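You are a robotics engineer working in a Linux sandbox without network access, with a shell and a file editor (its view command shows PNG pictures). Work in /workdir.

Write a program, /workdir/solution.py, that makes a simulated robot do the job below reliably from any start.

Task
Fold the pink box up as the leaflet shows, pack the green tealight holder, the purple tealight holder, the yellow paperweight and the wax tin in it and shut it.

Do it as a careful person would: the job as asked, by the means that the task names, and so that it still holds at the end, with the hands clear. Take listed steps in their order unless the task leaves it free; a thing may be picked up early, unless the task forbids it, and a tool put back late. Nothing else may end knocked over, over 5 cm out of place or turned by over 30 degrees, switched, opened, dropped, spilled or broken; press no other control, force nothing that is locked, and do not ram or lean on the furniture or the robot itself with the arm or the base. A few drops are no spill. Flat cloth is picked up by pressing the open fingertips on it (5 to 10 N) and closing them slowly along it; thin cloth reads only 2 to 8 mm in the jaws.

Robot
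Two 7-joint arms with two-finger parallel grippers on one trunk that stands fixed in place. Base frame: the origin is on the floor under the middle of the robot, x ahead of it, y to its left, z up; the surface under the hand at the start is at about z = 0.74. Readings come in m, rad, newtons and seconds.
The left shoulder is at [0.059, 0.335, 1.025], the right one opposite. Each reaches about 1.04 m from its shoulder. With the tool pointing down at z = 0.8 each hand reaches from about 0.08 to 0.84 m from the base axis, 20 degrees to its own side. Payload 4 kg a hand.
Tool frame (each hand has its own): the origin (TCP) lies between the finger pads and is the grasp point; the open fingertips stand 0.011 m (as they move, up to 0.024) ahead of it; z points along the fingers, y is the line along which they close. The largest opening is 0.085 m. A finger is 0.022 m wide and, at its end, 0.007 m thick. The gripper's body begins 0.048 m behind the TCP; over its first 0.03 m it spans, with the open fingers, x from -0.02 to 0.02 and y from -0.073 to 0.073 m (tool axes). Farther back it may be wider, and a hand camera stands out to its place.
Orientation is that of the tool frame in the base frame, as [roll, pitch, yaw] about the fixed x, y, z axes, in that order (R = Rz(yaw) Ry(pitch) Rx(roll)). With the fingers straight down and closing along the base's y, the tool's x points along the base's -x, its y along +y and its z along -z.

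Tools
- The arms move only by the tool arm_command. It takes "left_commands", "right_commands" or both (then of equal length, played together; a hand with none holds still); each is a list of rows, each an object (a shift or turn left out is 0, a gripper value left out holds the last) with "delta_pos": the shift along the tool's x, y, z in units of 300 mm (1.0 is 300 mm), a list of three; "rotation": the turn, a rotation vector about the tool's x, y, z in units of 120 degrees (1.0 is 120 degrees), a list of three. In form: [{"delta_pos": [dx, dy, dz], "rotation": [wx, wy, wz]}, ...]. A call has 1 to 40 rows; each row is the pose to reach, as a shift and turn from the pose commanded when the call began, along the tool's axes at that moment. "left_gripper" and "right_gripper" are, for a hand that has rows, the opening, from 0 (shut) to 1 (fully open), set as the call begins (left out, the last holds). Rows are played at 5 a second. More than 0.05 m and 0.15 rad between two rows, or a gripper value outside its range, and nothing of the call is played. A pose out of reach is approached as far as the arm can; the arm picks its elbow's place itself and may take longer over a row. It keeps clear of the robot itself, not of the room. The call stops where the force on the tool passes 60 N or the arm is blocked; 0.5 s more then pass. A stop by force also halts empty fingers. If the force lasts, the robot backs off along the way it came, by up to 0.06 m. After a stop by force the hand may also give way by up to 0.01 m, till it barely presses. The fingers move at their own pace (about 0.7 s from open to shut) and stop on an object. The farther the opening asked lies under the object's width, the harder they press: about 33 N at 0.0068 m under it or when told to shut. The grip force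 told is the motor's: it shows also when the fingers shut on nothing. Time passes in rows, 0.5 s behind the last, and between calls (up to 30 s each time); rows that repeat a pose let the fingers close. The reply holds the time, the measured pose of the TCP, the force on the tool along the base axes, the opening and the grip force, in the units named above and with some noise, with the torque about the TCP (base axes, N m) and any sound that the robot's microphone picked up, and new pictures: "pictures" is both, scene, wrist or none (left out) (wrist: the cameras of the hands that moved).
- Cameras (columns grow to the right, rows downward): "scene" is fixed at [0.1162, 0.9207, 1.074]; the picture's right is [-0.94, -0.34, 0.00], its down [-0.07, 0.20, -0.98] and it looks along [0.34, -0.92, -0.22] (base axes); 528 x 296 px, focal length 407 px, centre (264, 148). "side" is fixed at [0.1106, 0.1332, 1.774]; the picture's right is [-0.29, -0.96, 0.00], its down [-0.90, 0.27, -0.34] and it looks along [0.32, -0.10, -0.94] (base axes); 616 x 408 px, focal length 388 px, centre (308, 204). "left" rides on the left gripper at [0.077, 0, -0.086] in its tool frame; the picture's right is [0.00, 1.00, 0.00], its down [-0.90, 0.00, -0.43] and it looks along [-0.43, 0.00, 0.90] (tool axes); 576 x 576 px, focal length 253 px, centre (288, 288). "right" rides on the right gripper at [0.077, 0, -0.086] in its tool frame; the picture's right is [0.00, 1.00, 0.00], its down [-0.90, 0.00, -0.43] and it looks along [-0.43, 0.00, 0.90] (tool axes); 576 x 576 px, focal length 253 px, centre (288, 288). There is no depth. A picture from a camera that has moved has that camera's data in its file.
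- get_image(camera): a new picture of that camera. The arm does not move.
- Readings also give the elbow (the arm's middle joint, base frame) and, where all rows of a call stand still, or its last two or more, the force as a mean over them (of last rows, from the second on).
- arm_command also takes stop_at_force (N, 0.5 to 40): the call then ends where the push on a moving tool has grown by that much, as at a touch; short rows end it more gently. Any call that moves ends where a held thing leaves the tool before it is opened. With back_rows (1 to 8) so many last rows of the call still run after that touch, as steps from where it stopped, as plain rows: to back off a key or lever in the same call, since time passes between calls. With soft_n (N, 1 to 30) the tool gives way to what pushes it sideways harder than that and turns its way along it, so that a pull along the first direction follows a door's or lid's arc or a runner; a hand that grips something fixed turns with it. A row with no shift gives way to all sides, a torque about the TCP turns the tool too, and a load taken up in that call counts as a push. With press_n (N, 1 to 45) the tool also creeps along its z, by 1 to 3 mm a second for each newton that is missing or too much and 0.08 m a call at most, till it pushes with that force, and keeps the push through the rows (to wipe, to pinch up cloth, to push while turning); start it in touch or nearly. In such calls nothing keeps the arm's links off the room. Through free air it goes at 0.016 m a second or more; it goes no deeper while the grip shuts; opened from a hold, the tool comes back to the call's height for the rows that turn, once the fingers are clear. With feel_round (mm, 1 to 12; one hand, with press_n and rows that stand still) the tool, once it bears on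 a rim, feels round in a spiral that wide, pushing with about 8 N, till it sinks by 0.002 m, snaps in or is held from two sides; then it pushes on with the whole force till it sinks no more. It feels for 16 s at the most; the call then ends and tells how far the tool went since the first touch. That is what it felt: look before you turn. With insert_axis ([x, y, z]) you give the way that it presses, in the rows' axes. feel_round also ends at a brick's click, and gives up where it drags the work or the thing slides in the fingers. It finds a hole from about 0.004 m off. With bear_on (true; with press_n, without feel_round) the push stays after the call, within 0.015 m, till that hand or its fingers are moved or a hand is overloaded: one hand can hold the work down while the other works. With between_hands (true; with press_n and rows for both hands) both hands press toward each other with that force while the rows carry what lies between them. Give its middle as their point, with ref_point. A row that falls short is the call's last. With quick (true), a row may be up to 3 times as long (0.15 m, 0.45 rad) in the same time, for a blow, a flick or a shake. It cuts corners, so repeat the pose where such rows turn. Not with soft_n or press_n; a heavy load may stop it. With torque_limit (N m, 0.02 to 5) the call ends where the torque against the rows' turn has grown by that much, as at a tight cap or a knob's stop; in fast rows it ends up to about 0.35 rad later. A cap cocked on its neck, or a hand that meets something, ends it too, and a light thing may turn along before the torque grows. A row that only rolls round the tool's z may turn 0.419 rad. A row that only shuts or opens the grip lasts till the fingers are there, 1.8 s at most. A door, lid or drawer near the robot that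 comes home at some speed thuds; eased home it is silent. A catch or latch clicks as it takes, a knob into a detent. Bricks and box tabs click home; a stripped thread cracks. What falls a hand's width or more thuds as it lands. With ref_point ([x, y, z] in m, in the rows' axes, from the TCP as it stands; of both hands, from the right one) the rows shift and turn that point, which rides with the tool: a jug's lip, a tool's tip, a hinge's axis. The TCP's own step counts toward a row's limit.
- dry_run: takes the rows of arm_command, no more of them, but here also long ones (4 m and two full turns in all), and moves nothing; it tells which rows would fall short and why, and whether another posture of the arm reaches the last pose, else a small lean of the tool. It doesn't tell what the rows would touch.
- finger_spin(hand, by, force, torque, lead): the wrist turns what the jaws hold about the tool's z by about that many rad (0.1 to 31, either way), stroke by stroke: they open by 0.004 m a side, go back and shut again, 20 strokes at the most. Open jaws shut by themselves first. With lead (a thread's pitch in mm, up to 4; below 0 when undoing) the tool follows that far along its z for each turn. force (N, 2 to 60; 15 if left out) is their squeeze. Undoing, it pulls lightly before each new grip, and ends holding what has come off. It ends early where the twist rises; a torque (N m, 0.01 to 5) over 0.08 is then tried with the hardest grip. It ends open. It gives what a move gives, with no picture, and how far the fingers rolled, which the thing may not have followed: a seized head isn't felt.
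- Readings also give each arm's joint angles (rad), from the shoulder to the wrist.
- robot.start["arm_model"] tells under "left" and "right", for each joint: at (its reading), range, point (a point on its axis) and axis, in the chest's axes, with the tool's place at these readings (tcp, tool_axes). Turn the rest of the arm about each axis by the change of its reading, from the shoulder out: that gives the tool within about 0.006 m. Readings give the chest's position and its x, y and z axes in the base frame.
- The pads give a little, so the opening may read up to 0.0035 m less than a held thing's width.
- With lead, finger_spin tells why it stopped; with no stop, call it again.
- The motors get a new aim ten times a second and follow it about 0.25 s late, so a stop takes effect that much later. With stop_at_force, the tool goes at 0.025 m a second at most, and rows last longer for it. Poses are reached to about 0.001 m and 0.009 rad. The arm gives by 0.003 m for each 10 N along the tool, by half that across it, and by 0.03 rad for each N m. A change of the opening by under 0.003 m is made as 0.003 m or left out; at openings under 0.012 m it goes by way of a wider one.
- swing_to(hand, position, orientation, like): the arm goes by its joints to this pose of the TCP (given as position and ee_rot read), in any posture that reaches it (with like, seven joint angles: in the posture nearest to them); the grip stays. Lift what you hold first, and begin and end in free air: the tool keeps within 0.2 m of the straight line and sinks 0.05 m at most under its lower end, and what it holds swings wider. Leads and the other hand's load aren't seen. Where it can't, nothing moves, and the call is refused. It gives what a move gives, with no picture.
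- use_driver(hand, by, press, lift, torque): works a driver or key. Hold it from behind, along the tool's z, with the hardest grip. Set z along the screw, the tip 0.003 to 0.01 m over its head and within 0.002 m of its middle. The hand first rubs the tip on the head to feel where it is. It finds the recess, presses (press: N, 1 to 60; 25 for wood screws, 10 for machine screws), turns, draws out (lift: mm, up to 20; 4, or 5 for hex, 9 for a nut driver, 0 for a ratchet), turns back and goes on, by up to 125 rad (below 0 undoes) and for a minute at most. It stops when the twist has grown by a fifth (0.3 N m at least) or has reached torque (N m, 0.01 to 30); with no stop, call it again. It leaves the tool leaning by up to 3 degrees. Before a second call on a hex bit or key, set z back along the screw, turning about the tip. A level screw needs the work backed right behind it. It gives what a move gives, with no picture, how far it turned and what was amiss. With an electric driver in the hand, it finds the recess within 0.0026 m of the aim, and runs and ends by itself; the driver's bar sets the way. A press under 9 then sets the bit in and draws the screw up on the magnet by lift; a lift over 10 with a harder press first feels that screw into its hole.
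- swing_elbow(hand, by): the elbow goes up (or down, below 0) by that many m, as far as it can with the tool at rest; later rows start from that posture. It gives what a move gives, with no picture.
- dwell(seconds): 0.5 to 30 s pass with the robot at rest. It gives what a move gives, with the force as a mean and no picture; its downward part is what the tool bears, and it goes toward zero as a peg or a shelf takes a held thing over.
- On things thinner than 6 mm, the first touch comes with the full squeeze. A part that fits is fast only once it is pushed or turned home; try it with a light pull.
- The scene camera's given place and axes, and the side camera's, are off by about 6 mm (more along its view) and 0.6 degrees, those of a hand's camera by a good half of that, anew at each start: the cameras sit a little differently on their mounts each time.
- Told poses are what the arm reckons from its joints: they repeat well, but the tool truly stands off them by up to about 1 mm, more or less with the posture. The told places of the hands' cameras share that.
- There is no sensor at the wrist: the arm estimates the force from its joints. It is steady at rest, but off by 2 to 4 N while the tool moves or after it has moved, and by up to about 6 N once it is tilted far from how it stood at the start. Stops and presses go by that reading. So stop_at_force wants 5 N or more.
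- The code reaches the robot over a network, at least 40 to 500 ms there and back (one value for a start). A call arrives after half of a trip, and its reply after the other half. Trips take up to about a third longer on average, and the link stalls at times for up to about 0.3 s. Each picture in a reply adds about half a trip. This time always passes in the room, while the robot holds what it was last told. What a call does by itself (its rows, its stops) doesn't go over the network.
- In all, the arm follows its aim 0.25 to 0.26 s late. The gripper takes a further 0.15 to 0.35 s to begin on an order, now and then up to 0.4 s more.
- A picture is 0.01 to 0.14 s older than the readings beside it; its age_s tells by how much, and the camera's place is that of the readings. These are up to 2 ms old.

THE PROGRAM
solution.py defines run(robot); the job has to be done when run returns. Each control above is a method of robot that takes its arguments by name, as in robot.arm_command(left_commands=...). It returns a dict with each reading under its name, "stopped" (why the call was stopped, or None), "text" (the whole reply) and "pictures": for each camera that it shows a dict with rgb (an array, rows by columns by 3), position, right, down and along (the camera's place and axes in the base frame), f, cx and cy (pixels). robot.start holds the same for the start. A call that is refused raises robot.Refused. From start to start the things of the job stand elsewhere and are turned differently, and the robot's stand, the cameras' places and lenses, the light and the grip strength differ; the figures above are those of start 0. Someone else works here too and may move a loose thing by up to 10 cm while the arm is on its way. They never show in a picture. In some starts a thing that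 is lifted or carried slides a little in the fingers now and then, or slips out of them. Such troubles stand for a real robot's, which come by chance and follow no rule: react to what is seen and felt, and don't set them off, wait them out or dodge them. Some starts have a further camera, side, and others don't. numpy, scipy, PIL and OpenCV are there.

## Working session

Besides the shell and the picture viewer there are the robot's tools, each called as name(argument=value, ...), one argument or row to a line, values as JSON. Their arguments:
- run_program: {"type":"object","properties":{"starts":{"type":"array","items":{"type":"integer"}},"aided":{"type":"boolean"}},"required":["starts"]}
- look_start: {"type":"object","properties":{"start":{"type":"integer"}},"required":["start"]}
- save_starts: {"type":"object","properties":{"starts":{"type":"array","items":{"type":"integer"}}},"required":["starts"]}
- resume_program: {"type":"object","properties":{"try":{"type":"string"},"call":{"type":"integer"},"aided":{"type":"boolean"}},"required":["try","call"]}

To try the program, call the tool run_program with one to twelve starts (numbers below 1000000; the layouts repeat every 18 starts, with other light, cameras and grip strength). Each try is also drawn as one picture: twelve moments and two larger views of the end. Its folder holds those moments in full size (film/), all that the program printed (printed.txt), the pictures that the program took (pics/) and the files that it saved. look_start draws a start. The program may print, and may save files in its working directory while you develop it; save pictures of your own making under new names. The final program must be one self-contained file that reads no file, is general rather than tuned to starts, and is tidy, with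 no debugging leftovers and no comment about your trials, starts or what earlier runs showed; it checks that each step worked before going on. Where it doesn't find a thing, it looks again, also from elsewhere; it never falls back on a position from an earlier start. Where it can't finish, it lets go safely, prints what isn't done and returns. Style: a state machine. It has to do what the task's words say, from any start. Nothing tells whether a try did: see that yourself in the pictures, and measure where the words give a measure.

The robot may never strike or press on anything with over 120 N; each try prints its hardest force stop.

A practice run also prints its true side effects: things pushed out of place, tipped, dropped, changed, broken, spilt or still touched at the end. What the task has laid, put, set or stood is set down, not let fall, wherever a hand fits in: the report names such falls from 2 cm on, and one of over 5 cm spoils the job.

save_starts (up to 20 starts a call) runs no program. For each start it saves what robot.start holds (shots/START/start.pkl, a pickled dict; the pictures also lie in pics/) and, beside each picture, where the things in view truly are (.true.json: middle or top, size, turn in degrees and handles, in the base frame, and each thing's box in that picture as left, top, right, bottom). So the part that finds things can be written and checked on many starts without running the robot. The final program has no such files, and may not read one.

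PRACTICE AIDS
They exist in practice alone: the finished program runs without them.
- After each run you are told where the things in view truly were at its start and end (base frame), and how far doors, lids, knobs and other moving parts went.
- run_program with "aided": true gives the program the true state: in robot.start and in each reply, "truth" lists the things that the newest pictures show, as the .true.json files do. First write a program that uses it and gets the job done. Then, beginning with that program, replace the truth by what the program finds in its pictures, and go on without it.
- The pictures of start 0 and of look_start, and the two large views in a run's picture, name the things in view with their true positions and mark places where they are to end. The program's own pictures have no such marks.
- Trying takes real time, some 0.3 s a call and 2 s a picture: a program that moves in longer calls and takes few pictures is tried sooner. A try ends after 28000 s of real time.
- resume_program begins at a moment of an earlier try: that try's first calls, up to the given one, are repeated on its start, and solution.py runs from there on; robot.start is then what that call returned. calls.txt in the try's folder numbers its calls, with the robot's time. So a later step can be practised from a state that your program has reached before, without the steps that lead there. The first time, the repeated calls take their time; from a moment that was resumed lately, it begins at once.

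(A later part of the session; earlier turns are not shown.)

```bash
cd /workdir && sed -n 1,400p dev/p3.py
```

```text
# ---------------------------------------------------------------- the job

class Section:
    """Poses of a shut finger in the upright plane across a crease that lies on the table."""

    def __init__(self, box, hinge, outward, length, camera_inward, tilt=0.):
        self.frame = box @ pose([*hinge, 0], turn(UP, outward))
        self.length, self.camera = length, 1 if camera_inward else -1
        self.tilt = turn([1, 0, 0], tilt)

    def finger(self, out, up, lean=0.):
        """The lower edge of the finger's inner side stands this far out from the crease and this high."""
        c, s = cos_sin(lean)
        along, face = self.tilt @ [-s, 0, -c], self.tilt @ [-c, 0, s]
        edge = np.array([out, 0, up + HALF_TIP * abs(self.tilt[2, 1])])
        return self.frame @ fingertip(edge - HALF_FINGER * face, along, self.camera * face)

    def place_of(self, tool):
        """How far out and how high an upright finger stands."""
        tips = [moved(np.linalg.inv(self.frame) @ t, [0, 0, tip_ahead(0)]) for t in (tool, self.finger(0, 0))]
        return (tips[0] - tips[1])[[0, 2]]

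    def behind(self, angle):
        """The finger lies against the outer face of the panel at this angle."""
        lean = np.interp(angle, [30, 90, 130, 160], [0, 15, 15, 10])
        steep = angle >= 90 - lean
        radius = self.length - np.interp(angle, [120, 160], [10, 3]) * steep
        c, s = cos_sin(angle)
        place = np.array([radius * c + HALF_CARD * s, HALF_CARD + radius * s - HALF_CARD * c])
        overlap = 0 if steep else np.interp(angle, [40, 70], [16, 10])
        return self.finger(*(place - overlap * np.array(cos_sin(lean))[::-1]), lean)

    def extent(self, peak):
        return [self.finger(self.length + 8, 0), self.finger(self.length + 8, 80), self.behind(peak)]


def ear_point(angle, out, high):
    """Distance from the box's middle and height of a point on a folded ear, with the side at this angle."""
    c, s = cos_sin(angle)
    return SIDE_HINGE + high * c - out * s, HALF_CARD + high * s + out * c


def tray_point(tilt, y, z):
    """Distance from the back crease and height of a point of the tray, with the tray tipped up this far."""
    c, s = cos_sin(tilt)
    return (END_HINGE - y) * c - (z - HALF_CARD) * s, HALF_CARD + (END_HINGE - y) * s + (z - HALF_CARD) * c


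def lid_point(wall, lid, along, inside=0.):
    """y and z of a point on the lid, with the back wall and the lid at these angles."""
    (c, s), (c2, s2) = cos_sin(wall), cos_sin(wall + lid)
    return np.array([END_HINGE + WALL * c + along * c2 - inside * s2, HALF_CARD + WALL * s + along * s2 + inside * c2])


def on_lid(lid, inset):
    """The point on the lid's outside this far from its end, with the back wall up."""
    return lid_point(90, lid, LID - inset, -HALF_CARD)


def behind_lid(wall, lid):
    """Where an upright finger takes the lid's end from behind."""
    y, z = lid_point(wall, lid, LID, -HALF_CARD)
    return np.array([y, max(z - 14, WALL + 12)])


def tucking(slope):
    """Where the rear finger holds the lid this far open while the front one keeps the flap upright."""
    y = lid_point(90, 90 - slope, LID)[0] + STRADDLE
    return np.array([y, WALL + CARD + (END_HINGE - y) * np.tan(np.radians(slope))])


class Job:
    def __init__(self, robot):
        self.arms = Arms(robot)
        self.eyes = Eyes(self.arms)
        self.pressing = {}
        self.bent = []
        self.packed = set()
        self.blind = {name: [] for name in THINGS}      # the sides from which a camera has failed to see a thing

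    # ------------------------------------------------------------ places

    def at(self, point, along=-UP, camera=-90, gap=0.):
        """A tool pose from the fingertips' place, their direction and the camera's side in the box frame."""
        return self.eyes.box @ fingertip(np.array(point, float), along, heading(camera), gap)

    def resting(self, point, along=-UP, camera=-90):
        """The pose of a shut finger whose lowest corner touches at this point."""
        tool = self.at(point, along, camera)
        return shifted(tool, tool[:3, :2] @ (np.clip(tool[2, :2] * 20, -1, 1) * (HALF_FINGER, HALF_TIP)))

    def height(self, z):
        return TABLE + z

    def side(self, hand):
        """+1 for the hand on the box's right, -1 for the one on its left."""
        return 1 if (self.eyes.box[1, 0] > 0) == (hand == 'left') else -1

    def outward(self, hand):
        return 90 - 90 * self.side(hand)

    def panel(self, hand, name):
        return ('right ' if self.side(hand) > 0 else 'left ') + name

    # ------------------------------------------------------------ small moves

    def approach(self, hand, goal, gap=0., height=90):
        """Goes over the pose that goal() gives, looks at the box from there and corrects the place."""
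        for _ in range(3):
            tool = goal()
            hover = raised(tool, max(self.height(height) + tip_ahead(gap) - tool[2, 3], 0))
            self.arms.travel(hand, hover, self.height(height), gap)
            self.eyes.track(hand)
            if np.linalg.norm(goal()[:3, 3] - tool[:3, 3]) < 12:
                self.arms.move({hand: shifted(hover, goal()[:3, 3] - tool[:3, 3])})
                return
        raise Trouble('the box does not stay where it is')

    def bear(self, hand, tool, force, brace=None):
        """Presses down at this pose, and a little toward a side if braced. Checks that something is there."""
        arms = self.arms
        arms.move({hand: raised(tool, 6)})
        self.pressing[hand] = tool
        arms.move({hand: [tool, arms.pushing(hand, tool, -.6 * force * UP)]}, step=5, rest=1)
        sunk = tool[2, 3] - arms.pose(hand)[2, 3]
        if not -4 < sunk < 3 + force / 20:
            raise Trouble('the %s hand finds no hold at the expected height' % hand)
        aside = 0 * UP if brace is None else 8 * self.eyes.box[:3, :3] @ heading(brace)
        arms.move({hand: arms.pushing(hand, raised(tool, -sunk), aside - force * UP)}, step=5, rest=1)

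    def hold(self, hand, point, along, camera, force=40, brace=None, height=90):
        self.approach(hand, lambda: self.resting(point, along, camera), height=height)
        self.bear(hand, self.resting(point, along, camera), force, brace)

    def let_go(self, *hands):
        """Eases off without dragging the box."""
        paths = {hand: [self.arms.pose(hand), raised(self.arms.pose(hand), 6)]
                 for hand in hands if self.pressing.pop(hand, None) is not None}
        if paths:
            self.arms.move(paths, step=8)

    def retreat(self, *hands):
        """Takes the hands up and out to their own sides."""
        x, y = self.eyes.box[:2, 3]
        self.arms.homes = {hand: [np.clip(x, 420, 470), y + aside, self.height(215)]
                           for hand, aside in zip(HANDS, (265, -265))}
        self.arms.obstacles = self.eyes.tray_points()
        self.let_go(*hands)
        self.arms.lift(*hands, to=self.height(100))
        self.arms.go_home(*hands)
        self.arms.elbows.update(dict.fromkeys(hands, ELBOWS[0]))

    def view_from(self, hand, x, y):
        """Shifts a hand till its camera is over this place."""
        self.arms.lift(hand, to=self.height(110))
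        way = moved(self.eyes.box, (x, y, 0)) - moved(self.arms.aim[hand], CAMERA)
        self.arms.move({hand: shifted(self.arms.aim[hand], way * (1, 1, 0))})

    def stands(self, hand, name, low, high):
        """Looks at a crease and checks its angle."""
        self.arms.lift(hand, to=self.height(110))
        angle = self.eyes.measure([self.eyes.look(hand)], name)
        if not low <= angle <= high:
            raise Trouble('the %s stands at %.0f degrees' % (name, angle))

    def overview(self, x=470, y=160, camera=85):
        """Takes both hands high over the table, with the cameras so far outward, and looks."""
        for hand, side in zip(HANDS, (1, -1)):
            self.arms.unwind(hand, pose([x, side * y, self.height(260)], tool_axes(-UP, heading(side * camera))))
        self.arms.move(self.arms.aim, gap=0, rest=2)
        views = [self.eyes.look(hand) for hand in HANDS]
        self.eyes.overviews = self.eyes.overviews[-6:] + views
        return views

    def take_stock(self):
        """Finds the box again from above, with the creases last worked on, and the things."""
        eyes, views = self.eyes, self.overview() + self.overview(430, 200, 0)
        for searching in (False, True):
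            try:
                if searching:
                    eyes.search(views)
                    eyes.fit(views, (16, 10, 6, 3))
                if 'lid' in self.bent:
                    eyes.scan(views, {'back wall': range(20, 95, 7), 'lid': range(-3, 97, 3)})
                for name in ['floor', 'back wall'] * ('floor' in eyes.loose) + self.bent:
                    eyes.measure(views, name)
                eyes.match(views)
                break
            except Trouble:
                if searching:
                    raise
        for name in THINGS:
            eyes.find(views, name)
        self.retreat(*HANDS)

    def withdraw(self):
        """Lets go of whatever the hands pinch or press and takes them out of the way, as far as that works."""
        arms = self.arms
        for hand in HANDS:
            with suppress(Trouble, arms.robot.Refused):
                arms.aim[hand] = arms.pose(hand)
                if 1 < arms.gap(hand) < 22:
                    arms.grip(hand, arms.gap(hand) + 18)
        for hand in sorted(HANDS, key=lambda hand: hand in self.pressing):
            top = next((z for z in (230, 180, 140) if arms.spare_reach(hand, raised(arms.aim[hand], self.height(z)
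                                                                                    - arms.tip(hand)[2])) > 0), 100)
            for step in (self.let_go, partial(arms.lift, to=self.height(top)), arms.go_home):
                with suppress(Trouble, arms.robot.Refused):
                    step(hand)

    def seek(self, name):
        """Looks for a thing from one place after the other."""
        for station in ((470, 160, 85), (400, 330, 0), (570, 280, 40), (380, 200, -85)):
            if self.eyes.find(self.overview(*station), name):
                return
        raise Trouble('the %s is nowhere to be seen' % name)

    def room(self, section):
        """The room that the things leave to a finger at the edge of a panel."""
        return min(clearance(section.finger(section.length + 7, 0), self.eyes.thing_points()), 12)

    def find_edge(self, hand, section):
        """Stands the finger on the table against the edge of a flat panel, and sets the section by what it felt."""
        arms, length = self.arms, section.length

        def sound(out, top):
            """The height of the table, felt beside the card or, where the card overhangs the table, on it."""
            arms.move({hand: [raised(arms.aim[hand], 15), section.finger(out, 35), section.finger(out, top + 5)]})
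            arms.move({hand: section.finger(out, top - 4)}, step=4, rest=1)
            return section.place_of(arms.pose(hand))[1] - top

        if self.room(section) < 2:
            raise Trouble('a thing lies where the finger has to go')
        floor = sound(length + 7, 0)
        if floor < -2.8:
            floor = sound(-12, CARD) + 1.2
            arms.move({hand: [section.finger(*place) for place in ((-12, 20), (length + 7, 20), (length + 7, 4))]})
        arms.move({hand: [section.finger(out, floor - 1) for out in (length + 7, length - 5)]}, step=4, rest=1)
        edge = section.place_of(arms.pose(hand))[0] - length
        if abs(floor) > 3.2 or abs(edge) > 4.5:
            raise Trouble('the finger does not find the edge of the card')
        section.frame = shifted(section.frame, section.frame[:3, :3] @ [edge, 0, floor])

    def crimp(self, hand, section, top):
        """Lifts a flat panel: the finger pushes hard on its edge and takes that along the arc."""
        arms, length = self.arms, section.length

        def arc(angle, force):
            c, s = cos_sin(angle)
            push = np.interp(angle, [54, 75], [force, force / 2]) * section.frame[:3, :3] @ [-c, 0, -s]
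            return arms.pushing(hand, section.finger(length * c, length * s - 1.5), push)

        for force in (17, 21, 25):
            self.find_edge(hand, section)
            arms.move({hand: arc(0, force)}, step=4)
            arms.move({hand: [arc(angle, force) for angle in [*np.arange(1.5, 24, 1.5), *np.arange(24, 40, 2.5)]]})
            if np.linalg.norm(arms.push(hand)) > 4:
                arms.move({hand: [arc(angle, force) for angle in np.arange(42, top + 1, 3)]
                           + [arc(top - 12, force * .6), arc(top * .6, 0)]})
                arms.move({hand: section.finger(*(length + 6) * np.array(cos_sin(top * .5)))})
                return
        raise Trouble('the finger slips off the edge of the card')

    def fold_panel(self, hand, section, name, peak):
        """Lifts a flat panel, goes under it and bends it far over, so that it springs back to where it should."""
        length, self.bent = section.length, [name]
        if self.eyes.creases[name] < 12:
            self.crimp(hand, section, 66)
        path = [section.finger(length + 6, 25), section.finger(length + 4, 4)]
        self.arms.move({hand: path + [section.behind(angle) for angle in np.arange(30, peak + 1, 5)]}, rest=1)
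        path = [section.behind(angle) for angle in np.arange(peak - 10, .57 * peak - 12, -10)]
        self.arms.move({hand: path + [section.finger(length, 55), section.finger(length + 7, 90)]})

    # ------------------------------------------------------------ states

    def survey(self):
        for hand in HANDS:
            self.arms.unwind(hand, self.arms.at_home(hand, 0))
        views = [view for camera in (85, 0, -85) for view in self.overview(camera=camera)]
        self.eyes.calibrate(views)
        for name in THINGS:
            if not self.eyes.find(views, name):
                self.seek(name)
        self.retreat(*HANDS)

    def fold_side(self, hand):
        side, name = self.side(hand), self.panel(hand, 'side')
        if self.eyes.creases[name] > 55:
            return

        def section(y, tilt=0, inward=True):
            return Section(self.eyes.box, (side * SIDE_HINGE, y), self.outward(hand), WALL, inward, tilt)

        y = max((30, 15, -30, 0, 45, -45, 55, -55), key=lambda y: self.room(section(y)))
        spot, along = (-side * 46, -35 if y >= 0 else 35, CARD), slant(-side * 15)

        def plan(tilt, inward, camera):
            yield {hand: section(y, tilt, inward).extent(140), other(hand): [self.resting(spot, along, camera)]}

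        *attitude, camera = self.arms.choose(plan, (0, 12, -12), (True, False), (-90, self.outward(other(hand)), 90))
        self.hold(other(hand), spot, along, camera, brace=self.outward(hand))
        self.approach(hand, lambda: section(y, *attitude).finger(WALL + 7, 0))
        self.fold_panel(hand, section(y, *attitude), name, 140)
        self.stands(hand, name, 55, 85)
        self.retreat(*HANDS)

    def ear_path(self, hand, end, lean, camera):
        """Poses of the open hand whose outer finger sweeps an ear in, and where it then pinches ear and side."""
        side = self.side(hand)
        hinge, inward, outward = np.array([[side * SIDE_HINGE, end * EAR_HINGE], [-side, 0], [0, end]])
        corners = np.array([(0, 11), (0, -11), (7.5, 11), (7.5, -11), (13.5, 7.5), (13.5, -7.5)]) @ [inward, outward]
        path = []
        for angle in (-25, *range(-10, 131, 10)):
            c, s = cos_sin(angle)
            along, behind = c * outward + s * inward, s * outward - c * inward
            touching = np.average(corners, axis=0, weights=np.exp(-corners @ behind / 2))
            finger = hinge + (42 - touching @ along) * along + (HALF_CARD - min(corners @ behind)) * behind
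            path.append(finger - inward * (np.interp(angle, [0, 130], [10, 3]) + 25))
        path.append(hinge + 6.5 * inward - 27 * outward)
        return [self.at((*place, 27), slant(0, lean), camera, 50) for place in path]

    def fold_ears(self, hand):
        arms, side = self.arms, self.side(hand)
        spot, along = (-side * 46, -10, CARD), slant(-side * 15)

        def plan(lean, camera, holder_camera):
            yield {hand: [tool for end in (-1, 1) for tool in self.ear_path(hand, end, lean, camera)[::3]],
                   other(hand): [self.resting(spot, along, holder_camera)]}

        *attitude, camera = arms.choose(plan, (0, 10, -10, 20, -20), (-90, 90), (-90, self.outward(other(hand)), 90))
        self.hold(other(hand), spot, along, camera, 30)
        for end, name in ((-1, self.panel(hand, 'front ear')), (1, self.panel(hand, 'back ear'))):
            if self.eyes.creases[name] > 75:
                continue
            self.approach(hand, lambda: self.ear_path(hand, end, *attitude)[0], gap=50)
            path, self.bent = self.ear_path(hand, end, *attitude), [name]
            arms.move({hand: path}, rest=1)
            arms.grip(hand, 16)
            arms.grip(hand, 50)
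            arms.move({hand: path[-2:8:-1] + [raised(path[9], 70)]})
            self.stands(hand, name, 75, 105)
        self.retreat(*HANDS)

    def front_section(self, hand, tilt):
        side = self.side(hand)
        return Section(self.eyes.box, (side * 1.5 * tilt, -124), -90, 50, False, -side * tilt)

    def hook_path(self, hand):
        """The shut finger goes under the inner wall, lifts the front wall with it and rolls it over."""
        places = [(-192, 3), (-177, 3), (-171, 22), (-156, 45), (-126, 66), (-96, 74), (-73, 72), (-59, 66),
                  (-45, 58), (-31, 53), (-27, 47), (-29, 38), (-33, 30)]
        return [self.at((self.side(hand) * 32, y, z), slant(self.side(hand) * 12)) for y, z in places]

    def draw_path(self, hand):
        """The shut finger draws its own side upright by the front ear."""
        places = [ear_point(angle, 39.6, 47.4) for angle in range(70, 91, 5)]
        return [self.at((self.side(hand) * x, -69.5, z), slant(0, -7)) for x, z in places]

    def stand_path(self, hand):
        """The open hand draws its own side upright by the back ear and ends on top of both back ears."""
        places = [ear_point(angle, 41.9, 44.6) for angle in range(70, 91, 5)]
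        return [self.at((self.side(hand) * (x - 44.7), 69.5, z), slant(0, 6), 90, WIDEST) for x, z in places]

    def pincher(self, hand, y, gap, rock=0.):
        along = turn([1, 0, 0], rock) @ slant(self.side(hand) * 12)
        return self.at((self.side(hand) * 55, y, 10), along, self.outward(hand), gap)

    def presser(self, hand):
        return self.resting((self.side(hand) * 36, -66, WALL + CARD + 3), slant(self.side(hand) * 12))

    def lock_front(self):
        arms, spot, along = self.arms, (0, 31, CARD), slant(0, 8)

        def plan(hand, tilt):
            helper = other(hand)
            yield {hand: self.front_section(hand, tilt).extent(75) + self.draw_path(hand),
                   helper: [self.resting(spot, along, 90)]}
            yield {hand: self.hook_path(hand)[::3], helper: self.stand_path(helper)[-1:]}

        hand, tilt = arms.choose(plan, HANDS, (0, 10, 20))
        helper, self.bent = other(hand), ['front wall', 'inner wall']
        self.hold(helper, spot, along, 90, brace=-90)
        self.approach(hand, lambda: self.front_section(hand, tilt).finger(57, 0))
        if self.eyes.creases['inner wall'] < 12:
            self.crimp(hand, self.front_section(hand, tilt), 75)
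            self.stands(hand, 'inner wall', 15, 50)

        path = self.draw_path(hand)
        arms.move({hand: [raised(path[0], 25), raised(path[0], 4)]})
        arms.move({hand: path + [raised(path[-1], -5)]}, step=8)
        self.let_go(helper)
        path = self.stand_path(helper)
        arms.lift(helper, to=self.height(100))
        arms.move({helper: raised(path[0], 35)}, gap=WIDEST, rest=3)
        arms.move({helper: raised(path[0], 4)})
        arms.move({helper: path + [arms.pushing(helper, raised(path[-1], -5), -18 * UP)]}, step=8)
        self.pressing[helper] = path[-1]
        path = self.hook_path(hand)
```

```bash
cd /workdir && sed -n 400,790p dev/p3.py
```

```text
        path = self.hook_path(hand)
        arms.travel(hand, raised(path[0], 85), self.height(85))
        arms.move({hand: raised(path[0], 5)})
        arms.move({hand: path}, step=8)
        self.eyes.creases.update(ROLLED)
        self.seat_tabs(helper)
        self.retreat(*HANDS)

    def seat_tabs(self, hand):
        """Pinches the double wall and rocks it till the tabs have slid over the floor into their slots."""
        arms = self.arms
        arms.choose(lambda: [{hand: [self.pincher(hand, y, 0) for y in (-52, -66)],
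                              other(hand): [self.presser(other(hand))]}], hands=[hand])
        self.let_go(hand)
        self.approach(hand, lambda: self.pincher(hand, -52, 62), 62, 100)
        arms.move({hand: self.pincher(hand, -52, 62)}, step=20)
        for y, gap in ((-54, 44), (-59, 30), (-64, 18)):
            arms.move({hand: self.pincher(hand, y, gap)}, gap=gap, step=4, rest=2)
        presser, top = other(hand), self.presser(other(hand))
        arms.move({presser: [raised(arms.aim[presser], 40), raised(top, 15)]}, step=15)
        for force in (48, 48, 51, 51, 54, 54):
            arms.move({hand: self.pincher(hand, -66, 15)}, gap=0, rest=7)
            for rock in (6, 11, -5):
                rocked = self.pincher(hand, -66, 15, rock)
                if arms.gap(hand) > 12 and arms.margin({hand: [rocked]}) > -5:
                    arms.move({hand: rocked}, rest=2)
            arms.move({hand: self.pincher(hand, -67, 11)})
            if arms.gap(hand) < 12:
                self.bear(presser, top, force)
                for gap in (9, 14, 9):
                    if not arms.clicks:
                        arms.grip(hand, gap)
            if arms.clicks:
                self.eyes.settle(LOCKED)
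                self.bent = []
                arms.grip(hand, 18)     # frees the inner wall, so that the press takes it all the way down
                self.let_go(presser)
                arms.move({hand: self.pincher(hand, -65, 40)}, gap=40, rest=3)
                arms.lift(hand, to=self.height(90))
                return
            self.let_go(presser)
            arms.move({hand: self.pincher(hand, -65, 25)}, gap=25, rest=3)
        arms.move({hand: self.pincher(hand, -52, 62)}, gap=62, rest=3)
        raise Trouble('the tabs do not click into their slots')

    def draw_nearer(self):
        """Pulls the box along its own length, over ground that the blank covered, till the lid is in reach."""
        arms = self.arms
        arms.obstacles = NO_POINTS

        def merit(way):
            wings = [max(min(self.room(section), arms.margin({hand: section.extent(175)}) - 10)
                         for y in WING_PLACES for section in (self.wing_section(hand, y - way, 0, inward)
                                                              for inward in (True, False))) for hand in HANDS]
            flap = max(arms.spare_reach(hand, self.at((0, 313 - way, 0))) for hand in HANDS)
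            return min(4 * min(wings), flap, 12) - way / 20

        way = max((0, *range(20, min(self.eyes.free_ahead(self.overview(350, 160, 0)), 145) - 4, 5)), key=merit)
        self.retreat(*HANDS)
        if not way:
            return
        if self.eyes.creases['floor'] > 10:
            self.set_down()
        hand, camera = arms.choose(lambda h, c: [{h: [self.at((0, y, 32), -UP, c) for y in (-40, -52 - way)]}],
                                   HANDS, (90, -90))
        self.approach(hand, lambda: self.at((0, -40, 32), -UP, camera))
        arms.move({hand: self.at((0, -40, 32), -UP, camera)})
        arms.move({hand: [self.at((0, y, 32), -UP, camera) for y in (-52 - way, -44 - way)]}, step=8)
        self.eyes.box = shifted(self.eyes.box, -way * self.eyes.box[:3, 1])
        arms.lift(hand, to=self.height(110))
        self.eyes.track(hand)
        self.retreat(hand)

    def fold_back(self):
        """One hand holds the lid on the table while the other tips the tray up till it stands on the back wall."""
        arms, eyes, self.bent = self.arms, self.eyes, []
        start = eyes.creases['floor'] + eyes.creases['back wall']
        if eyes.creases['floor'] > 28:
            return

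        def section(hand, tilt):
            return Section(eyes.box, (self.side(hand) * 20, END_HINGE), -90, 0, False, -self.side(hand) * tilt)

        def pusher(hand, tilt, angle, off=0.):
            return section(hand, tilt).finger(*tray_point(angle, -FRONT - off, 41))

        def stance(hand, lean, camera):
            side = -self.side(hand)
            return (side * 25, 180, CARD), slant(side * lean, 5), 90 + side * camera

        def plan(tilt, lean, camera, hand):
            yield {hand: [pusher(hand, tilt, angle) for angle in (0, 30, 60, 90)],
                   other(hand): [self.resting(*stance(hand, lean, camera))]}

        tilt, lean, camera, hand = arms.choose(plan, (10, 20), (18, 26), (-90, -45, 0), HANDS)
        eyes.loose.add('floor')
        self.hold(other(hand), *stance(hand, lean, camera), brace=-90, height=90 + 2 * eyes.creases['back wall'])
        eyes.creases['floor'] = start
        eyes.settle({'back wall': 0})
        self.approach(hand, lambda: pusher(hand, tilt, start, 15), height=90 + 2 * start)
        arms.move({hand: [pusher(hand, tilt, start, 15), pusher(hand, tilt, start, 5)]})
        for angles, forces in ((np.arange(start, 91, 2), (11, 11)), (np.arange(88, 39, -4), (8, -4))):
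            arms.move({hand: [arms.pushing(hand, pusher(hand, tilt, angle),
                                           force * eyes.box[:3, :3] @ (0, *cos_sin(-angle)))
                              for angle, force in zip(angles, np.linspace(*forces, len(angles)))]}, step=7, rest=1)
        arms.move({hand: pusher(hand, tilt, 40, 40)})
        self.stands(hand, 'floor', 28, 55)
        self.retreat(*HANDS)

    def wing_section(self, hand, y, tilt=0, inward=True):
        side = self.side(hand)
        return Section(self.eyes.box, (side * LID_HALF, y), self.outward(hand), WING, inward, side * tilt)

    def fold_wing(self, hand):
        side, name = self.side(hand), self.panel(hand, 'wing')
        if self.eyes.creases[name] > 84:
            return
        y = max(WING_PLACES, key=lambda y: self.room(self.wing_section(hand, y)))

        def stance(lean, camera):
            return (-side * 38, y - 50, CARD), slant(-side * lean, -12), camera

        def plan(tilt, lean, inward, camera):
            yield {hand: self.wing_section(hand, y, tilt, inward).extent(175),
                   other(hand): [self.resting(*stance(lean, camera))]}

        tilt, lean, inward, camera = self.arms.choose(plan, (0, 10, 20), (10, 20), (True, False),
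                                                      (self.outward(other(hand)), -90, 90))
        self.hold(other(hand), *stance(lean, camera), brace=self.outward(hand))
        self.approach(hand, lambda: self.wing_section(hand, y, tilt, inward).finger(WING + 7, 0))
        self.fold_panel(hand, self.wing_section(hand, y, tilt, inward), name, 175)
        self.retreat(other(hand))
        self.view_from(hand, side * 40, y - 30)
        self.stands(hand, name, 84, 110)
        self.eyes.settle({name: self.eyes.creases[name]})
        self.retreat(*HANDS)

    def fold_flap(self):
        if self.eyes.creases['flap'] > 45:
            return

        def section(hand, tilt):
            return Section(self.eyes.box, (0, END_HINGE + WALL + LID), 90, FLAP, True, self.side(hand) * tilt)

        def stance(hand, camera):
            side = -self.side(hand)
            return (0, 138, CARD), slant(side * 15, -15), 90 + side * camera

        def plan(tilt, camera, hand):
            yield {hand: section(hand, tilt).extent(115), other(hand): [self.resting(*stance(hand, camera))]}

        tilt, camera, hand = self.arms.choose(plan, (0, 10, 20), (-90, -135, -180), HANDS)
        self.hold(other(hand), *stance(hand, camera), brace=90)
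        self.approach(hand, lambda: section(hand, tilt).finger(FLAP + 7, 0))
        self.fold_panel(hand, section(hand, tilt), 'flap', 115)
        self.stands(hand, 'flap', 42, 70)
        self.retreat(*HANDS)

    def set_down(self):
        """Takes the tipped tray by one side and rocks it back onto its floor, so that the lid rises."""
        arms, eyes, self.bent = self.arms, self.eyes, []
        start = eyes.creases['floor']

        def pinching(hand, lean, camera, angle, short=0.):
            out, up = tray_point(angle, 0, 37)
            tool = self.at((self.side(hand) * SIDE_HINGE, END_HINGE - out, up), slant(0, lean + angle), camera, CARD)
            return shifted(tool, -short * tool[:3, 2])

        def plan(lean, camera, hand):
            yield {hand: [pinching(hand, lean, camera, angle) for angle in (start, 0)]}

        arms.obstacles = NO_POINTS
        *attitude, hand = arms.choose(plan, (-15, -25, -5), (-90, 90), HANDS)
        self.approach(hand, lambda: pinching(hand, *attitude, start, 35), 30, 165)
        arms.move({hand: [pinching(hand, *attitude, start, short) for short in (35, 0)]}, step=20)
        arms.move({hand: arms.aim[hand]}, gap=0, rest=5)
        if not 1 < arms.gap(hand) < 6:
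            raise Trouble('the side of the box is not between the fingers')
        arms.move({hand: [pinching(hand, *attitude, angle) for angle in np.linspace(start, 0, 15)]}, rest=1)
        arms.grip(hand, 30)
        arms.move({hand: pinching(hand, *attitude, 0, 35)})
        eyes.creases.update({'floor': 0, 'back wall': start})
        eyes.loose.add('lid')
        self.stands(hand, 'back wall', 22, 55)
        eyes.settle({'floor': 0})
        self.retreat(*HANDS)

    def on_front(self, hand, x, lean, camera):
        """The place, the direction and the camera's side of a finger that holds the box by its front wall."""
        side = self.side(hand)
        return (side * x, -68, WALL + CARD), slant(side * lean[0], lean[1]), 90 + side * camera

    def in_box(self, name):
        """A thing's place in the box frame."""
        return moved(np.linalg.inv(self.eyes.box), self.eyes.things[name][0])[:2]

    def inside(self, name):
        return all(abs(self.in_box(name)) < (SIDE_HINGE, END_HINGE))

    def lies_well(self, name):
        return np.linalg.norm(self.in_box(name) - THINGS[name].slot) < 7

    def pack(self, name):
        arms, eyes, thing = self.arms, self.eyes, THINGS[name]
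        self.bent = []
        if name in self.packed and self.lies_well(name):
            return
        self.packed.discard(name)
        hand, tool, camera, lean = self.reach_for(name)
        arms.move({hand: tool}, gap=thing.width - 8, rest=5)
        trail = [tool]

        def carry(*path, step=25):
            if abs(arms.gap(hand) - thing.width) > 5 or arms.move({hand: list(path)}, step=step, carrying=True):
                raise Trouble('the %s is not between the fingers' % name)
            trail.extend(path)

        def over(x, y, z):
            return self.at((x, y, z + GRIP), pitched(camera, lean), camera, thing.width)

        try:
            carry(*self.way_to_box(name, tool))
            carry(*arms.straight(hand, pose(trail[-1][:3, 3], over(0, 0, 0)[:3, :3])))
            entry = thing.slot[0], thing.slot[1] + 5 * np.sign(thing.slot[1])
            carry(raised(trail[-1], over(*entry, 64)[2, 3] - trail[-1][2, 3]), over(*entry, 64))
            eyes.match([eyes.look(hand)])
            carry(over(*entry, 64), over(*entry, 34))
            carry(over(*entry, CARD + 4), over(*thing.slot, CARD + 3), step=7)
            arms.move({hand: over(*thing.slot, CARD - 3)}, step=3, rest=1)
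            self.packed.add(name)
        except Trouble:
            if arms.gap(hand) > thing.width - 5:
                arms.move({hand: trail[::-1]}, step=25)
            raise
        finally:
            arms.move({hand: arms.pose(hand)})
            arms.grip(hand, max(arms.gap(hand), thing.width) + 5)
        arms.lift(hand, to=self.height(110))
        if not eyes.find([eyes.look(hand)], name, 3.5) or not self.lies_well(name):
            raise Trouble('the %s does not lie in its place' % name)
        self.retreat(hand)

    def way_to_box(self, name, tool):
        """Low over the table and round the open lid to a place beside the box where the hand can turn."""
        if self.inside(name):
            return [raised(tool, 64)]
        x, y = self.in_box(name)
        places = [(x, y)] + [(np.sign(x) * max(abs(x), 200), y), (np.sign(x) * 185, min(y, 0))] * bool(y > -100)
        return [shifted(tool, self.eyes.box[:3, :3] @ (*np.subtract(place, (x, y)), 36)) for place in places]

    def grasp(self, name, azimuth, lean):
        return fingertip(self.eyes.things[name][0] + GRIP * UP, pitched(azimuth, lean), heading(azimuth),
                         THINGS[name].width)

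    def plan_grasp(self, name, gap):
        """The hand, its attitude on a thing and its camera's side in the box that leave the most room."""
        arms, eyes, flats = self.arms, self.eyes, self.eyes.things[name][1]
        obstacles = np.vstack([eyes.card_points(), eyes.thing_points(name)])
        azimuths = np.arange(0, 360, 15) if flats is None else flats + 90 + np.arange(0, 360, 60)
        merits = {}
        for lean, hand in product((0, 10, 20, 28), HANDS):
            if max(merits.values(), default=0) > 15 - lean / 2:
                break
            for camera, azimuth in product((-90, 90), azimuths):
                tool = self.grasp(name, azimuth, lean)
                goal = self.at((*THINGS[name].slot, GRIP), pitched(camera, lean), camera, gap)
                way = [tool, *self.way_to_box(name, tool)[-2:], goal]
                outside = moved(tool, hand_balls(gap + 20)[:-3, :3] * (1.4, 1.1, 1))
                clutter = 0 if self.inside(name) else eyes.clutter(outside)
                merits[hand, azimuth, lean, camera] = (
                    min(arms.margin({hand: way, other(hand): [arms.at_home(other(hand), 0)]}),
                        clearance(tool, obstacles, gap), 15)
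                    - 30 * clutter - lean / 2 - max(-self.side(hand) * self.in_box(name)[0], 0) / 15
                    - abs(arms.posture(hand, way[-2])[6] - arms.posture(hand, goal)[6]) / 50
                    - 10 * any(abs(wrap(azimuth - side)) < 50 for side in self.blind[name]))
        return max(merits, key=merits.get)

    def reach_for(self, name):
        """Brings an open hand round a thing. Returns the hand, its pose and the rest of the plan."""
        arms = self.arms
        for _ in range(4):
            gap = THINGS[name].width + (10 if self.inside(name) else 18)
            hand, azimuth, lean, camera = self.plan_grasp(name, gap)
            hover = raised(self.grasp(name, azimuth, lean), 68)
            arms.travel(hand, hover, self.height(190 if arms.spare_reach(hand, raised(hover, 120)) > 0 else 90), gap)
            tool = self.come_down(hand, name, azimuth, lean)
            if tool is not None:
                return hand, tool, camera, lean
            self.retreat(*HANDS)
        raise Trouble('the %s does not stay where it is' % name)

    def come_down(self, hand, name, azimuth, lean):
        """Lowers the hand from look to look. Returns the pose to grip at, or None if the thing has moved."""
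        eyes = self.eyes
        for heights, most in (((45, 22), 2.2), ((16, 0), 3.5)):
            place = eyes.things[name][0]
            if not eyes.find([eyes.look(hand)], name, most):
                self.blind[name].append(azimuth)
                self.retreat(hand)
                self.seek(name)
                return None
            found, flats = eyes.things[name]
            askew = 0 if flats is None else (flats + 120 - azimuth) % 60 - 30
            tool = self.grasp(name, azimuth + askew, lean)
            if (np.linalg.norm(found - place) > 8 or abs(askew) > 10
                    or self.arms.move({hand: [raised(tool, z) for z in heights]}, step=12, stop_at_force=12)):
                return None
        return tool

    def lid_hand(self, hand, camera, place, tilt=0.):
        """The open hand along the lid, with its rear fingertip at this y and z and the front one lower by the tilt."""
        middle = place - STRADDLE / 2 * np.array(cos_sin(tilt))
        return self.at((self.side(hand) * 12, *middle), slant(0, -tilt), camera, STRADDLE)

    def fence(self, hand, x=0, y=83.5, z=40):
        """The open fingers side by side behind the back wall."""
        return self.at((self.side(hand) * x, y, z), slant(0, 14 - x / 10), 90, 70)

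    def plan_shutting(self, catch):
        """How the hand that shuts the lid is turned, and how the other one holds the box clear of the lid."""
        swept = np.vstack([placed(panel_frames(self.eyes.box, {**self.eyes.creases, 'back wall': 90, 'lid': lid}),
                                  rims_on('lid'))
                           for lid in (16, 24, 32)])
        stances = [stance for stance in product((64, 78), ((26, -10), (33, 0), (33, -10), (20, -20)),
                                                (-135, -120, -150, -180, -90))
                   if min(clearance(self.resting(*self.on_front(hand, *stance)), swept) for hand in HANDS) > 12]

        def plan(tilt, stance, hand, camera):
            first = self.lid_hand(hand, camera, catch, tilt)
            yield {hand: [first, raised(first, 80)] + [self.lid_hand(hand, camera, on_lid(lid, 16)) for lid in (0, 32)],
                   other(hand): [self.resting(*self.on_front(other(hand), *stance))]}
            yield {hand: [self.lid_hand(hand, camera, on_lid(lid, 40)) for lid in (32, 75)],
                   other(hand): [self.fence(other(hand), x, 105, 60) for x in (0, 140)]}

        return self.arms.choose(plan, (0, 12), stances, HANDS, (0, 180))

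    def shut_lid(self):
        """One hand draws the lid over, holds it with the rear finger and tucks the flap in with the front one."""
        arms, eyes = self.arms, self.eyes
        wall, lid = eyes.creases['back wall'], eyes.creases['lid']
        catch = behind_lid(wall, lid) + (14, 0)
        tilt, stance, hand, camera = self.plan_shutting(catch)
        helper, self.bent = other(hand), ['lid', 'flap']

        def follow(places, tilt=0., **options):
            arms.move({hand: [self.lid_hand(hand, camera, place, tilt) for place in places]}, **options)

        if wall + lid < 115:
            self.hold(helper, *self.on_front(helper, *stance), 22)
        self.approach(hand, lambda: self.lid_hand(hand, camera, catch, tilt), STRADDLE, catch[1] + 80)
        path = [self.lid_hand(hand, camera, behind_lid(angle, lid), np.interp(angle, [30, 80], [tilt, 0]))
                for angle in np.arange(wall - 2, min(90, 120 - lid), 2.5)]
        follow([catch], tilt)
        arms.move({hand: path + [self.lid_hand(hand, camera, on_lid(angle, 16))
                                 for angle in (8, 16, 24, 32) if angle > min(lid, 30)]}, step=12)
        self.go_behind(helper)
        if wall + lid < 115:
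            eyes.settle({'back wall': 90, 'left back ear': 90, 'right back ear': 90})
            eyes.creases['lid'] = 28
            eyes.match([eyes.look(hand)])
        arms.move({helper: self.fence(helper)}, step=8)
        follow([on_lid(angle, 16) for angle in np.linspace(37, 66.5, 7)])
        follow([on_lid(66.5, 44)], step=7)
        follow([tucking(23.5)], 4, step=4, rest=1)
        follow([tucking(slope) for slope in range(22, 7, -2)], 4, rest=1)
        for _ in range(3):
            follow([(STRADDLE - 66, WALL + CARD + 11)], 2, step=3, rest=2)
            follow([(STRADDLE - 71, WALL + CARD - 3)], -5, step=3, rest=2)
            if arms.tip(hand)[2] < self.height(WALL + CARD + 4):
                break
        else:
            raise Trouble('the lid does not go down')
        eyes.settle({'back wall': 88, 'lid': 93, 'flap': 88})
        arms.move({hand: raised(arms.aim[hand], 20)}, step=5)
        arms.move({hand: raised(arms.aim[hand], 50), helper: self.fence(helper, y=105)})
        arms.lift(hand, to=self.height(110))
        view = eyes.look(hand)
        eyes.match([view])
        if eyes.overhang(view) > .02:
            raise Trouble('the lid does not stay shut')
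        self.retreat(*HANDS)

    def go_behind(self, hand):
        """Takes the holding hand round the box and stands its open fingers a little behind the back wall."""
        arms = self.arms
        self.let_go(hand)
        away = shifted(arms.aim[hand], self.eyes.box[:3, :3] @ (self.side(hand) * 40, -5, 30))
        arms.move({hand: away})
        arms.travel(hand, self.fence(hand, 140, 105, 60), self.height(85), 70)
        arms.move({hand: [self.fence(hand, 0, 105, 60), self.fence(hand, y=105)]})
        arms.arrive(hand, self.fence(hand, y=105))
```

```bash
cd /workdir && ls runs/072_start105 && ls runs/072_start105/pics | head -100 | tr '\n' ' ' && grep -n -i -B6 -A3 "could not\|trouble" runs/072_start105/log.txt | cut -c1-220 | head -150
```

```text
calls.txt
film
film.png
log.txt
looks.jsonl
pics
printed.txt
solution.py
000_left.json 000_left.png 000_right.json 000_right.png 000_scene.json 000_scene.png 000_side.json 000_side.png 010_left.json 010_left.png 011_right.json 011_right.png 017_left.json 017_left.png 018_right.json 018_right.png 024_left.json 024_left.png 025_right.json 025_right.png 032_right.json 032_right.png 041_left.json 041_left.png 056_left.json 056_left.png 064_left.json 064_left.png 073_right.json 073_right.png 085_left.json 085_left.png 086_right.json 086_right.png 091_left.json 091_left.png 092_right.json 092_right.png 098_left.json 098_left.png 106_right.json 106_right.png 117_left.json 117_left.png 118_right.json 118_right.png 122_left.json 122_left.png 123_right.json 123_right.png 129_left.json 129_left.png 137_right.json 137_right.png 151_right.json 151_right.png 157_left.json 157_left.png 164_right.json 164_right.png 172_right.json 172_right.png 174_right.json 174_right.png 185_left.json 185_left.png 186_right.json 186_right.png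 190_left.json 190_left.png 191_right.json 191_right.png 198_left.json 198_left.png 206_right.json 206_right.png 213_right.json 213_right.png 220_right.json 220_right.png 226_left.json 226_left.png 234_left.json 234_left.png 238_left.json 238_left.png 246_left.json 246_left.png 252_left.json 252_left.png 260_right.json 260_right.png 274_right.json 274_right.png 293_left.json 293_left.png 316_left.json 316_left.png 317_right.json 317_right.png 105-#52 t=139 swing_to right q[-26  29 -52  98  25  65 100]
106-      Ls=69 LF=-1 LB=-1 [0.578, 0.003, 0.741] -51.0 0
107-#53 t=142 circle:392<travel:380<approach:903 | r11 [155.3  30.7  90.9] F[1 1 1] g0.0 q[ 10  66 -38  39  34  82  96]
108-      Ls=69 LF=-1 LB=-1 [0.578, 0.003, 0.741] -51.0 0
109-#54 pic right Ls=69 LF=-1 LB=-1 [0.578, 0.003, 0.741] -51.0 0
110-   V match FAIL [-1.7 -0.6] 0.1 sup(10, 97) 
111:   == 2 TROUBLE the box is not seen where it should be
112-#55 t=144 lift:327<withdraw:1000<final_run:1613 | r2 [155.1  30.2 140.2] F[1 0 1] g0.0 q[ 11  64 -38  33  33  89  98]
113-      Ls=69 LF=-1 LB=-1 [0.578, 0.003, 0.741] -51.0 0
114-#56 t=146 go_home:335<withdraw:1000<final_run:1613 | r8 [ 139.1 -249.7  191.6] F[0 2 0] g0.0 q[-25  28 -50  98  24  65 100]
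--
163-#79 t=219 swing_to right q[-26  29 -52  99  25  65  99]
164-      Ls=69 LF=-1 LB=-1 [0.575, 0.004, 0.741] -51.0 0
165-#80 t=222 circle:392<travel:380<approach:903 | r11 [153.5  30.   89.1] F[0 2 1] g0.0 q[ 10  65 -38  40  34  82  96]
166-      Ls=69 LF=-1 LB=-1 [0.575, 0.004, 0.741] -51.0 0
167-#81 pic right Ls=69 LF=-1 LB=-1 [0.575, 0.004, 0.741] -51.0 0
168-   V match FAIL [-1.1 -0.7] -0.2 sup(9, 88) 
169:   == 2 TROUBLE the box is not seen where it should be
170-#82 t=224 lift:327<withdraw:1000<final_run:1613 | r2 [154.7  30.2 139.3] F[0 1 2] g0.0 q[ 11  63 -38  34  33  89  98]
171-      Ls=69 LF=-1 LB=-1 [0.575, 0.004, 0.741] -51.0 0
172-#83 t=227 go_home:335<withdraw:1000<final_run:1613 | r8 [ 142.5 -245.5  189.9] F[0 1 0] g0.0 q[-25  29 -51  98  24  65  99]
--
290-#139 pic right Ls=69 Rs=69 RF=87 [0.571, 0.005, 0.741] -51.0 0
291-   V measure 86.77975753227298 [ 0.8 -1.2] -0.2 sup(176, 23) 
292-#140 t=377 circle:392<travel:380<approach:903 | r8 [153.6  97.5  90.5] F[-2 -1  2] g50.4 q[  2  62 -43  58  40  54  -1]
293-      Ls=69 Rs=69 RF=87 [0.571, 0.005, 0.741] -51.0 0
294-#141 pic right Ls=69 Rs=69 RF=87 [0.571, 0.005, 0.741] -51.0 0
295-   V match FAIL [ 0.8 -1.2] -0.2 sup(55, 39) 
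296:   == 3 TROUBLE the box is not seen where it should be
297-#142 t=379 lift:327<withdraw:1000<final_run:1613 | r4 [153.8  96.4 230. ] F[-3  0  0] g50.4 q[  5  55 -45  44  34  71   5]
298-      Ls=69 Rs=69 RF=87 [0.571, 0.005, 0.741] -51.0 0
299-#143 t=382 go_home:335<withdraw:1000<final_run:1613 | r9 [ 144.3 -244.4  192.3] F[0 0 1] g50.4 q[-27  29 -53  99  26  65   5]
--
860-      Ls=89 Rs=89 LF=90 RF=90 LB=94 RB=88 fw=89 top=88 in=91 bw=33 flap=55 Lw=89 Rw=89 [0.489, -0.057, 0.741] -51.0 0
861-   ! stopped in row 1 (left hand): the held thing left the tool; the commanded pose is now the measured one
862-#411 t=970 pack:1424<<lambda>:1597<g:1721 | l1 [-184.4   -0.2   41.7] F[0 1 0] g44.4 q[ 10  41 -42 114  41  41  87]
863-      Ls=89 Rs=89 LF=90 RF=90 LB=94 RB=88 fw=89 top=88 in=91 bw=33 flap=55 Lw=89 Rw=89 [0.489, -0.057, 0.741] -51.0 0
864-#412 t=972 grip:323<pack:1425<<lambda>:1597 | l4 [-184.4   -0.2   44.1] F[0 1 0] g57.5 q[ 10  41 -42 114  41  41  87]
865-      Ls=89 Rs=89 LF=90 RF=90 LB=94 RB=88 fw=89 top=88 in=91 bw=33 flap=55 Lw=89 Rw=89 [0.489, -0.057, 0.741] -51.0 0
866:   == 12 TROUBLE the green tealight holder is not between the fingers
867-#413 t=973 lift:327<withdraw:1000<final_run:1613 | l5 [-185.4    0.3  229.7] F[-1 -1  1] g57.5 q[ -3  25 -57  98  22  69 103]
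868-      Ls=89 Rs=89 LF=90 RF=90 LB=94 RB=88 fw=89 top=88 in=91 bw=33 flap=55 Lw=89 Rw=89 [0.489, -0.057, 0.741] -51.0 0
869-#414 t=975 go_home:335<withdraw:1000<final_run:1613 | l6 [-217.1  154.8  195.2] F[ 1 -2  1] g57.5 q[-16  29 -49  97  24  65 105]
--
955-      Ls=89 Rs=89 LF=90 RF=90 LB=94 RB=88 fw=89 top=88 in=91 bw=33 flap=55 Lw=89 Rw=89 [0.489, -0.057, 0.741] -51.0 0
956-   ! stopped in row 5 (right hand): the held thing left the tool; the commanded pose is now the measured one
957-#456 t=1056 pack:1424<<lambda>:1597<g:1721 | r1 [239.  131.7  41.3] F[0 0 0] g43.7 q[  1  65 -38  55  42  62 -36]
958-      Ls=89 Rs=89 LF=90 RF=90 LB=94 RB=88 fw=89 top=88 in=91 bw=33 flap=55 Lw=89 Rw=89 [0.489, -0.057, 0.741] -51.0 0
959-#457 t=1058 grip:323<pack:1425<<lambda>:1597 | r4 [238.7 131.4  43.6] F[0 0 0] g56.8 q[  1  65 -38  55  42  62 -36]
960-      Ls=89 Rs=89 LF=90 RF=90 LB=94 RB=88 fw=89 top=88 in=91 bw=33 flap=55 Lw=89 Rw=89 [0.489, -0.057, 0.741] -51.0 0
961:   == 13 TROUBLE the purple tealight holder is not between the fingers
962-#458 t=1058 lift:327<withdraw:1000<final_run:1613 | l1 [-216.4  154.3  230.8] F[1 1 0] g56.8 q[-13  24 -42  93  17  69 -90]
963-      Ls=89 Rs=89 LF=90 RF=90 LB=94 RB=88 fw=89 top=88 in=91 bw=33 flap=55 Lw=89 Rw=89 [0.489, -0.057, 0.741] -51.0 0
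964-#459 t=1060 go_home:335<withdraw:1000<final_run:1613 | l1 [-215.4  156.   196.3] F[1 0 0] g56.8 q[-13  27 -42  97  20  64 -86]
```

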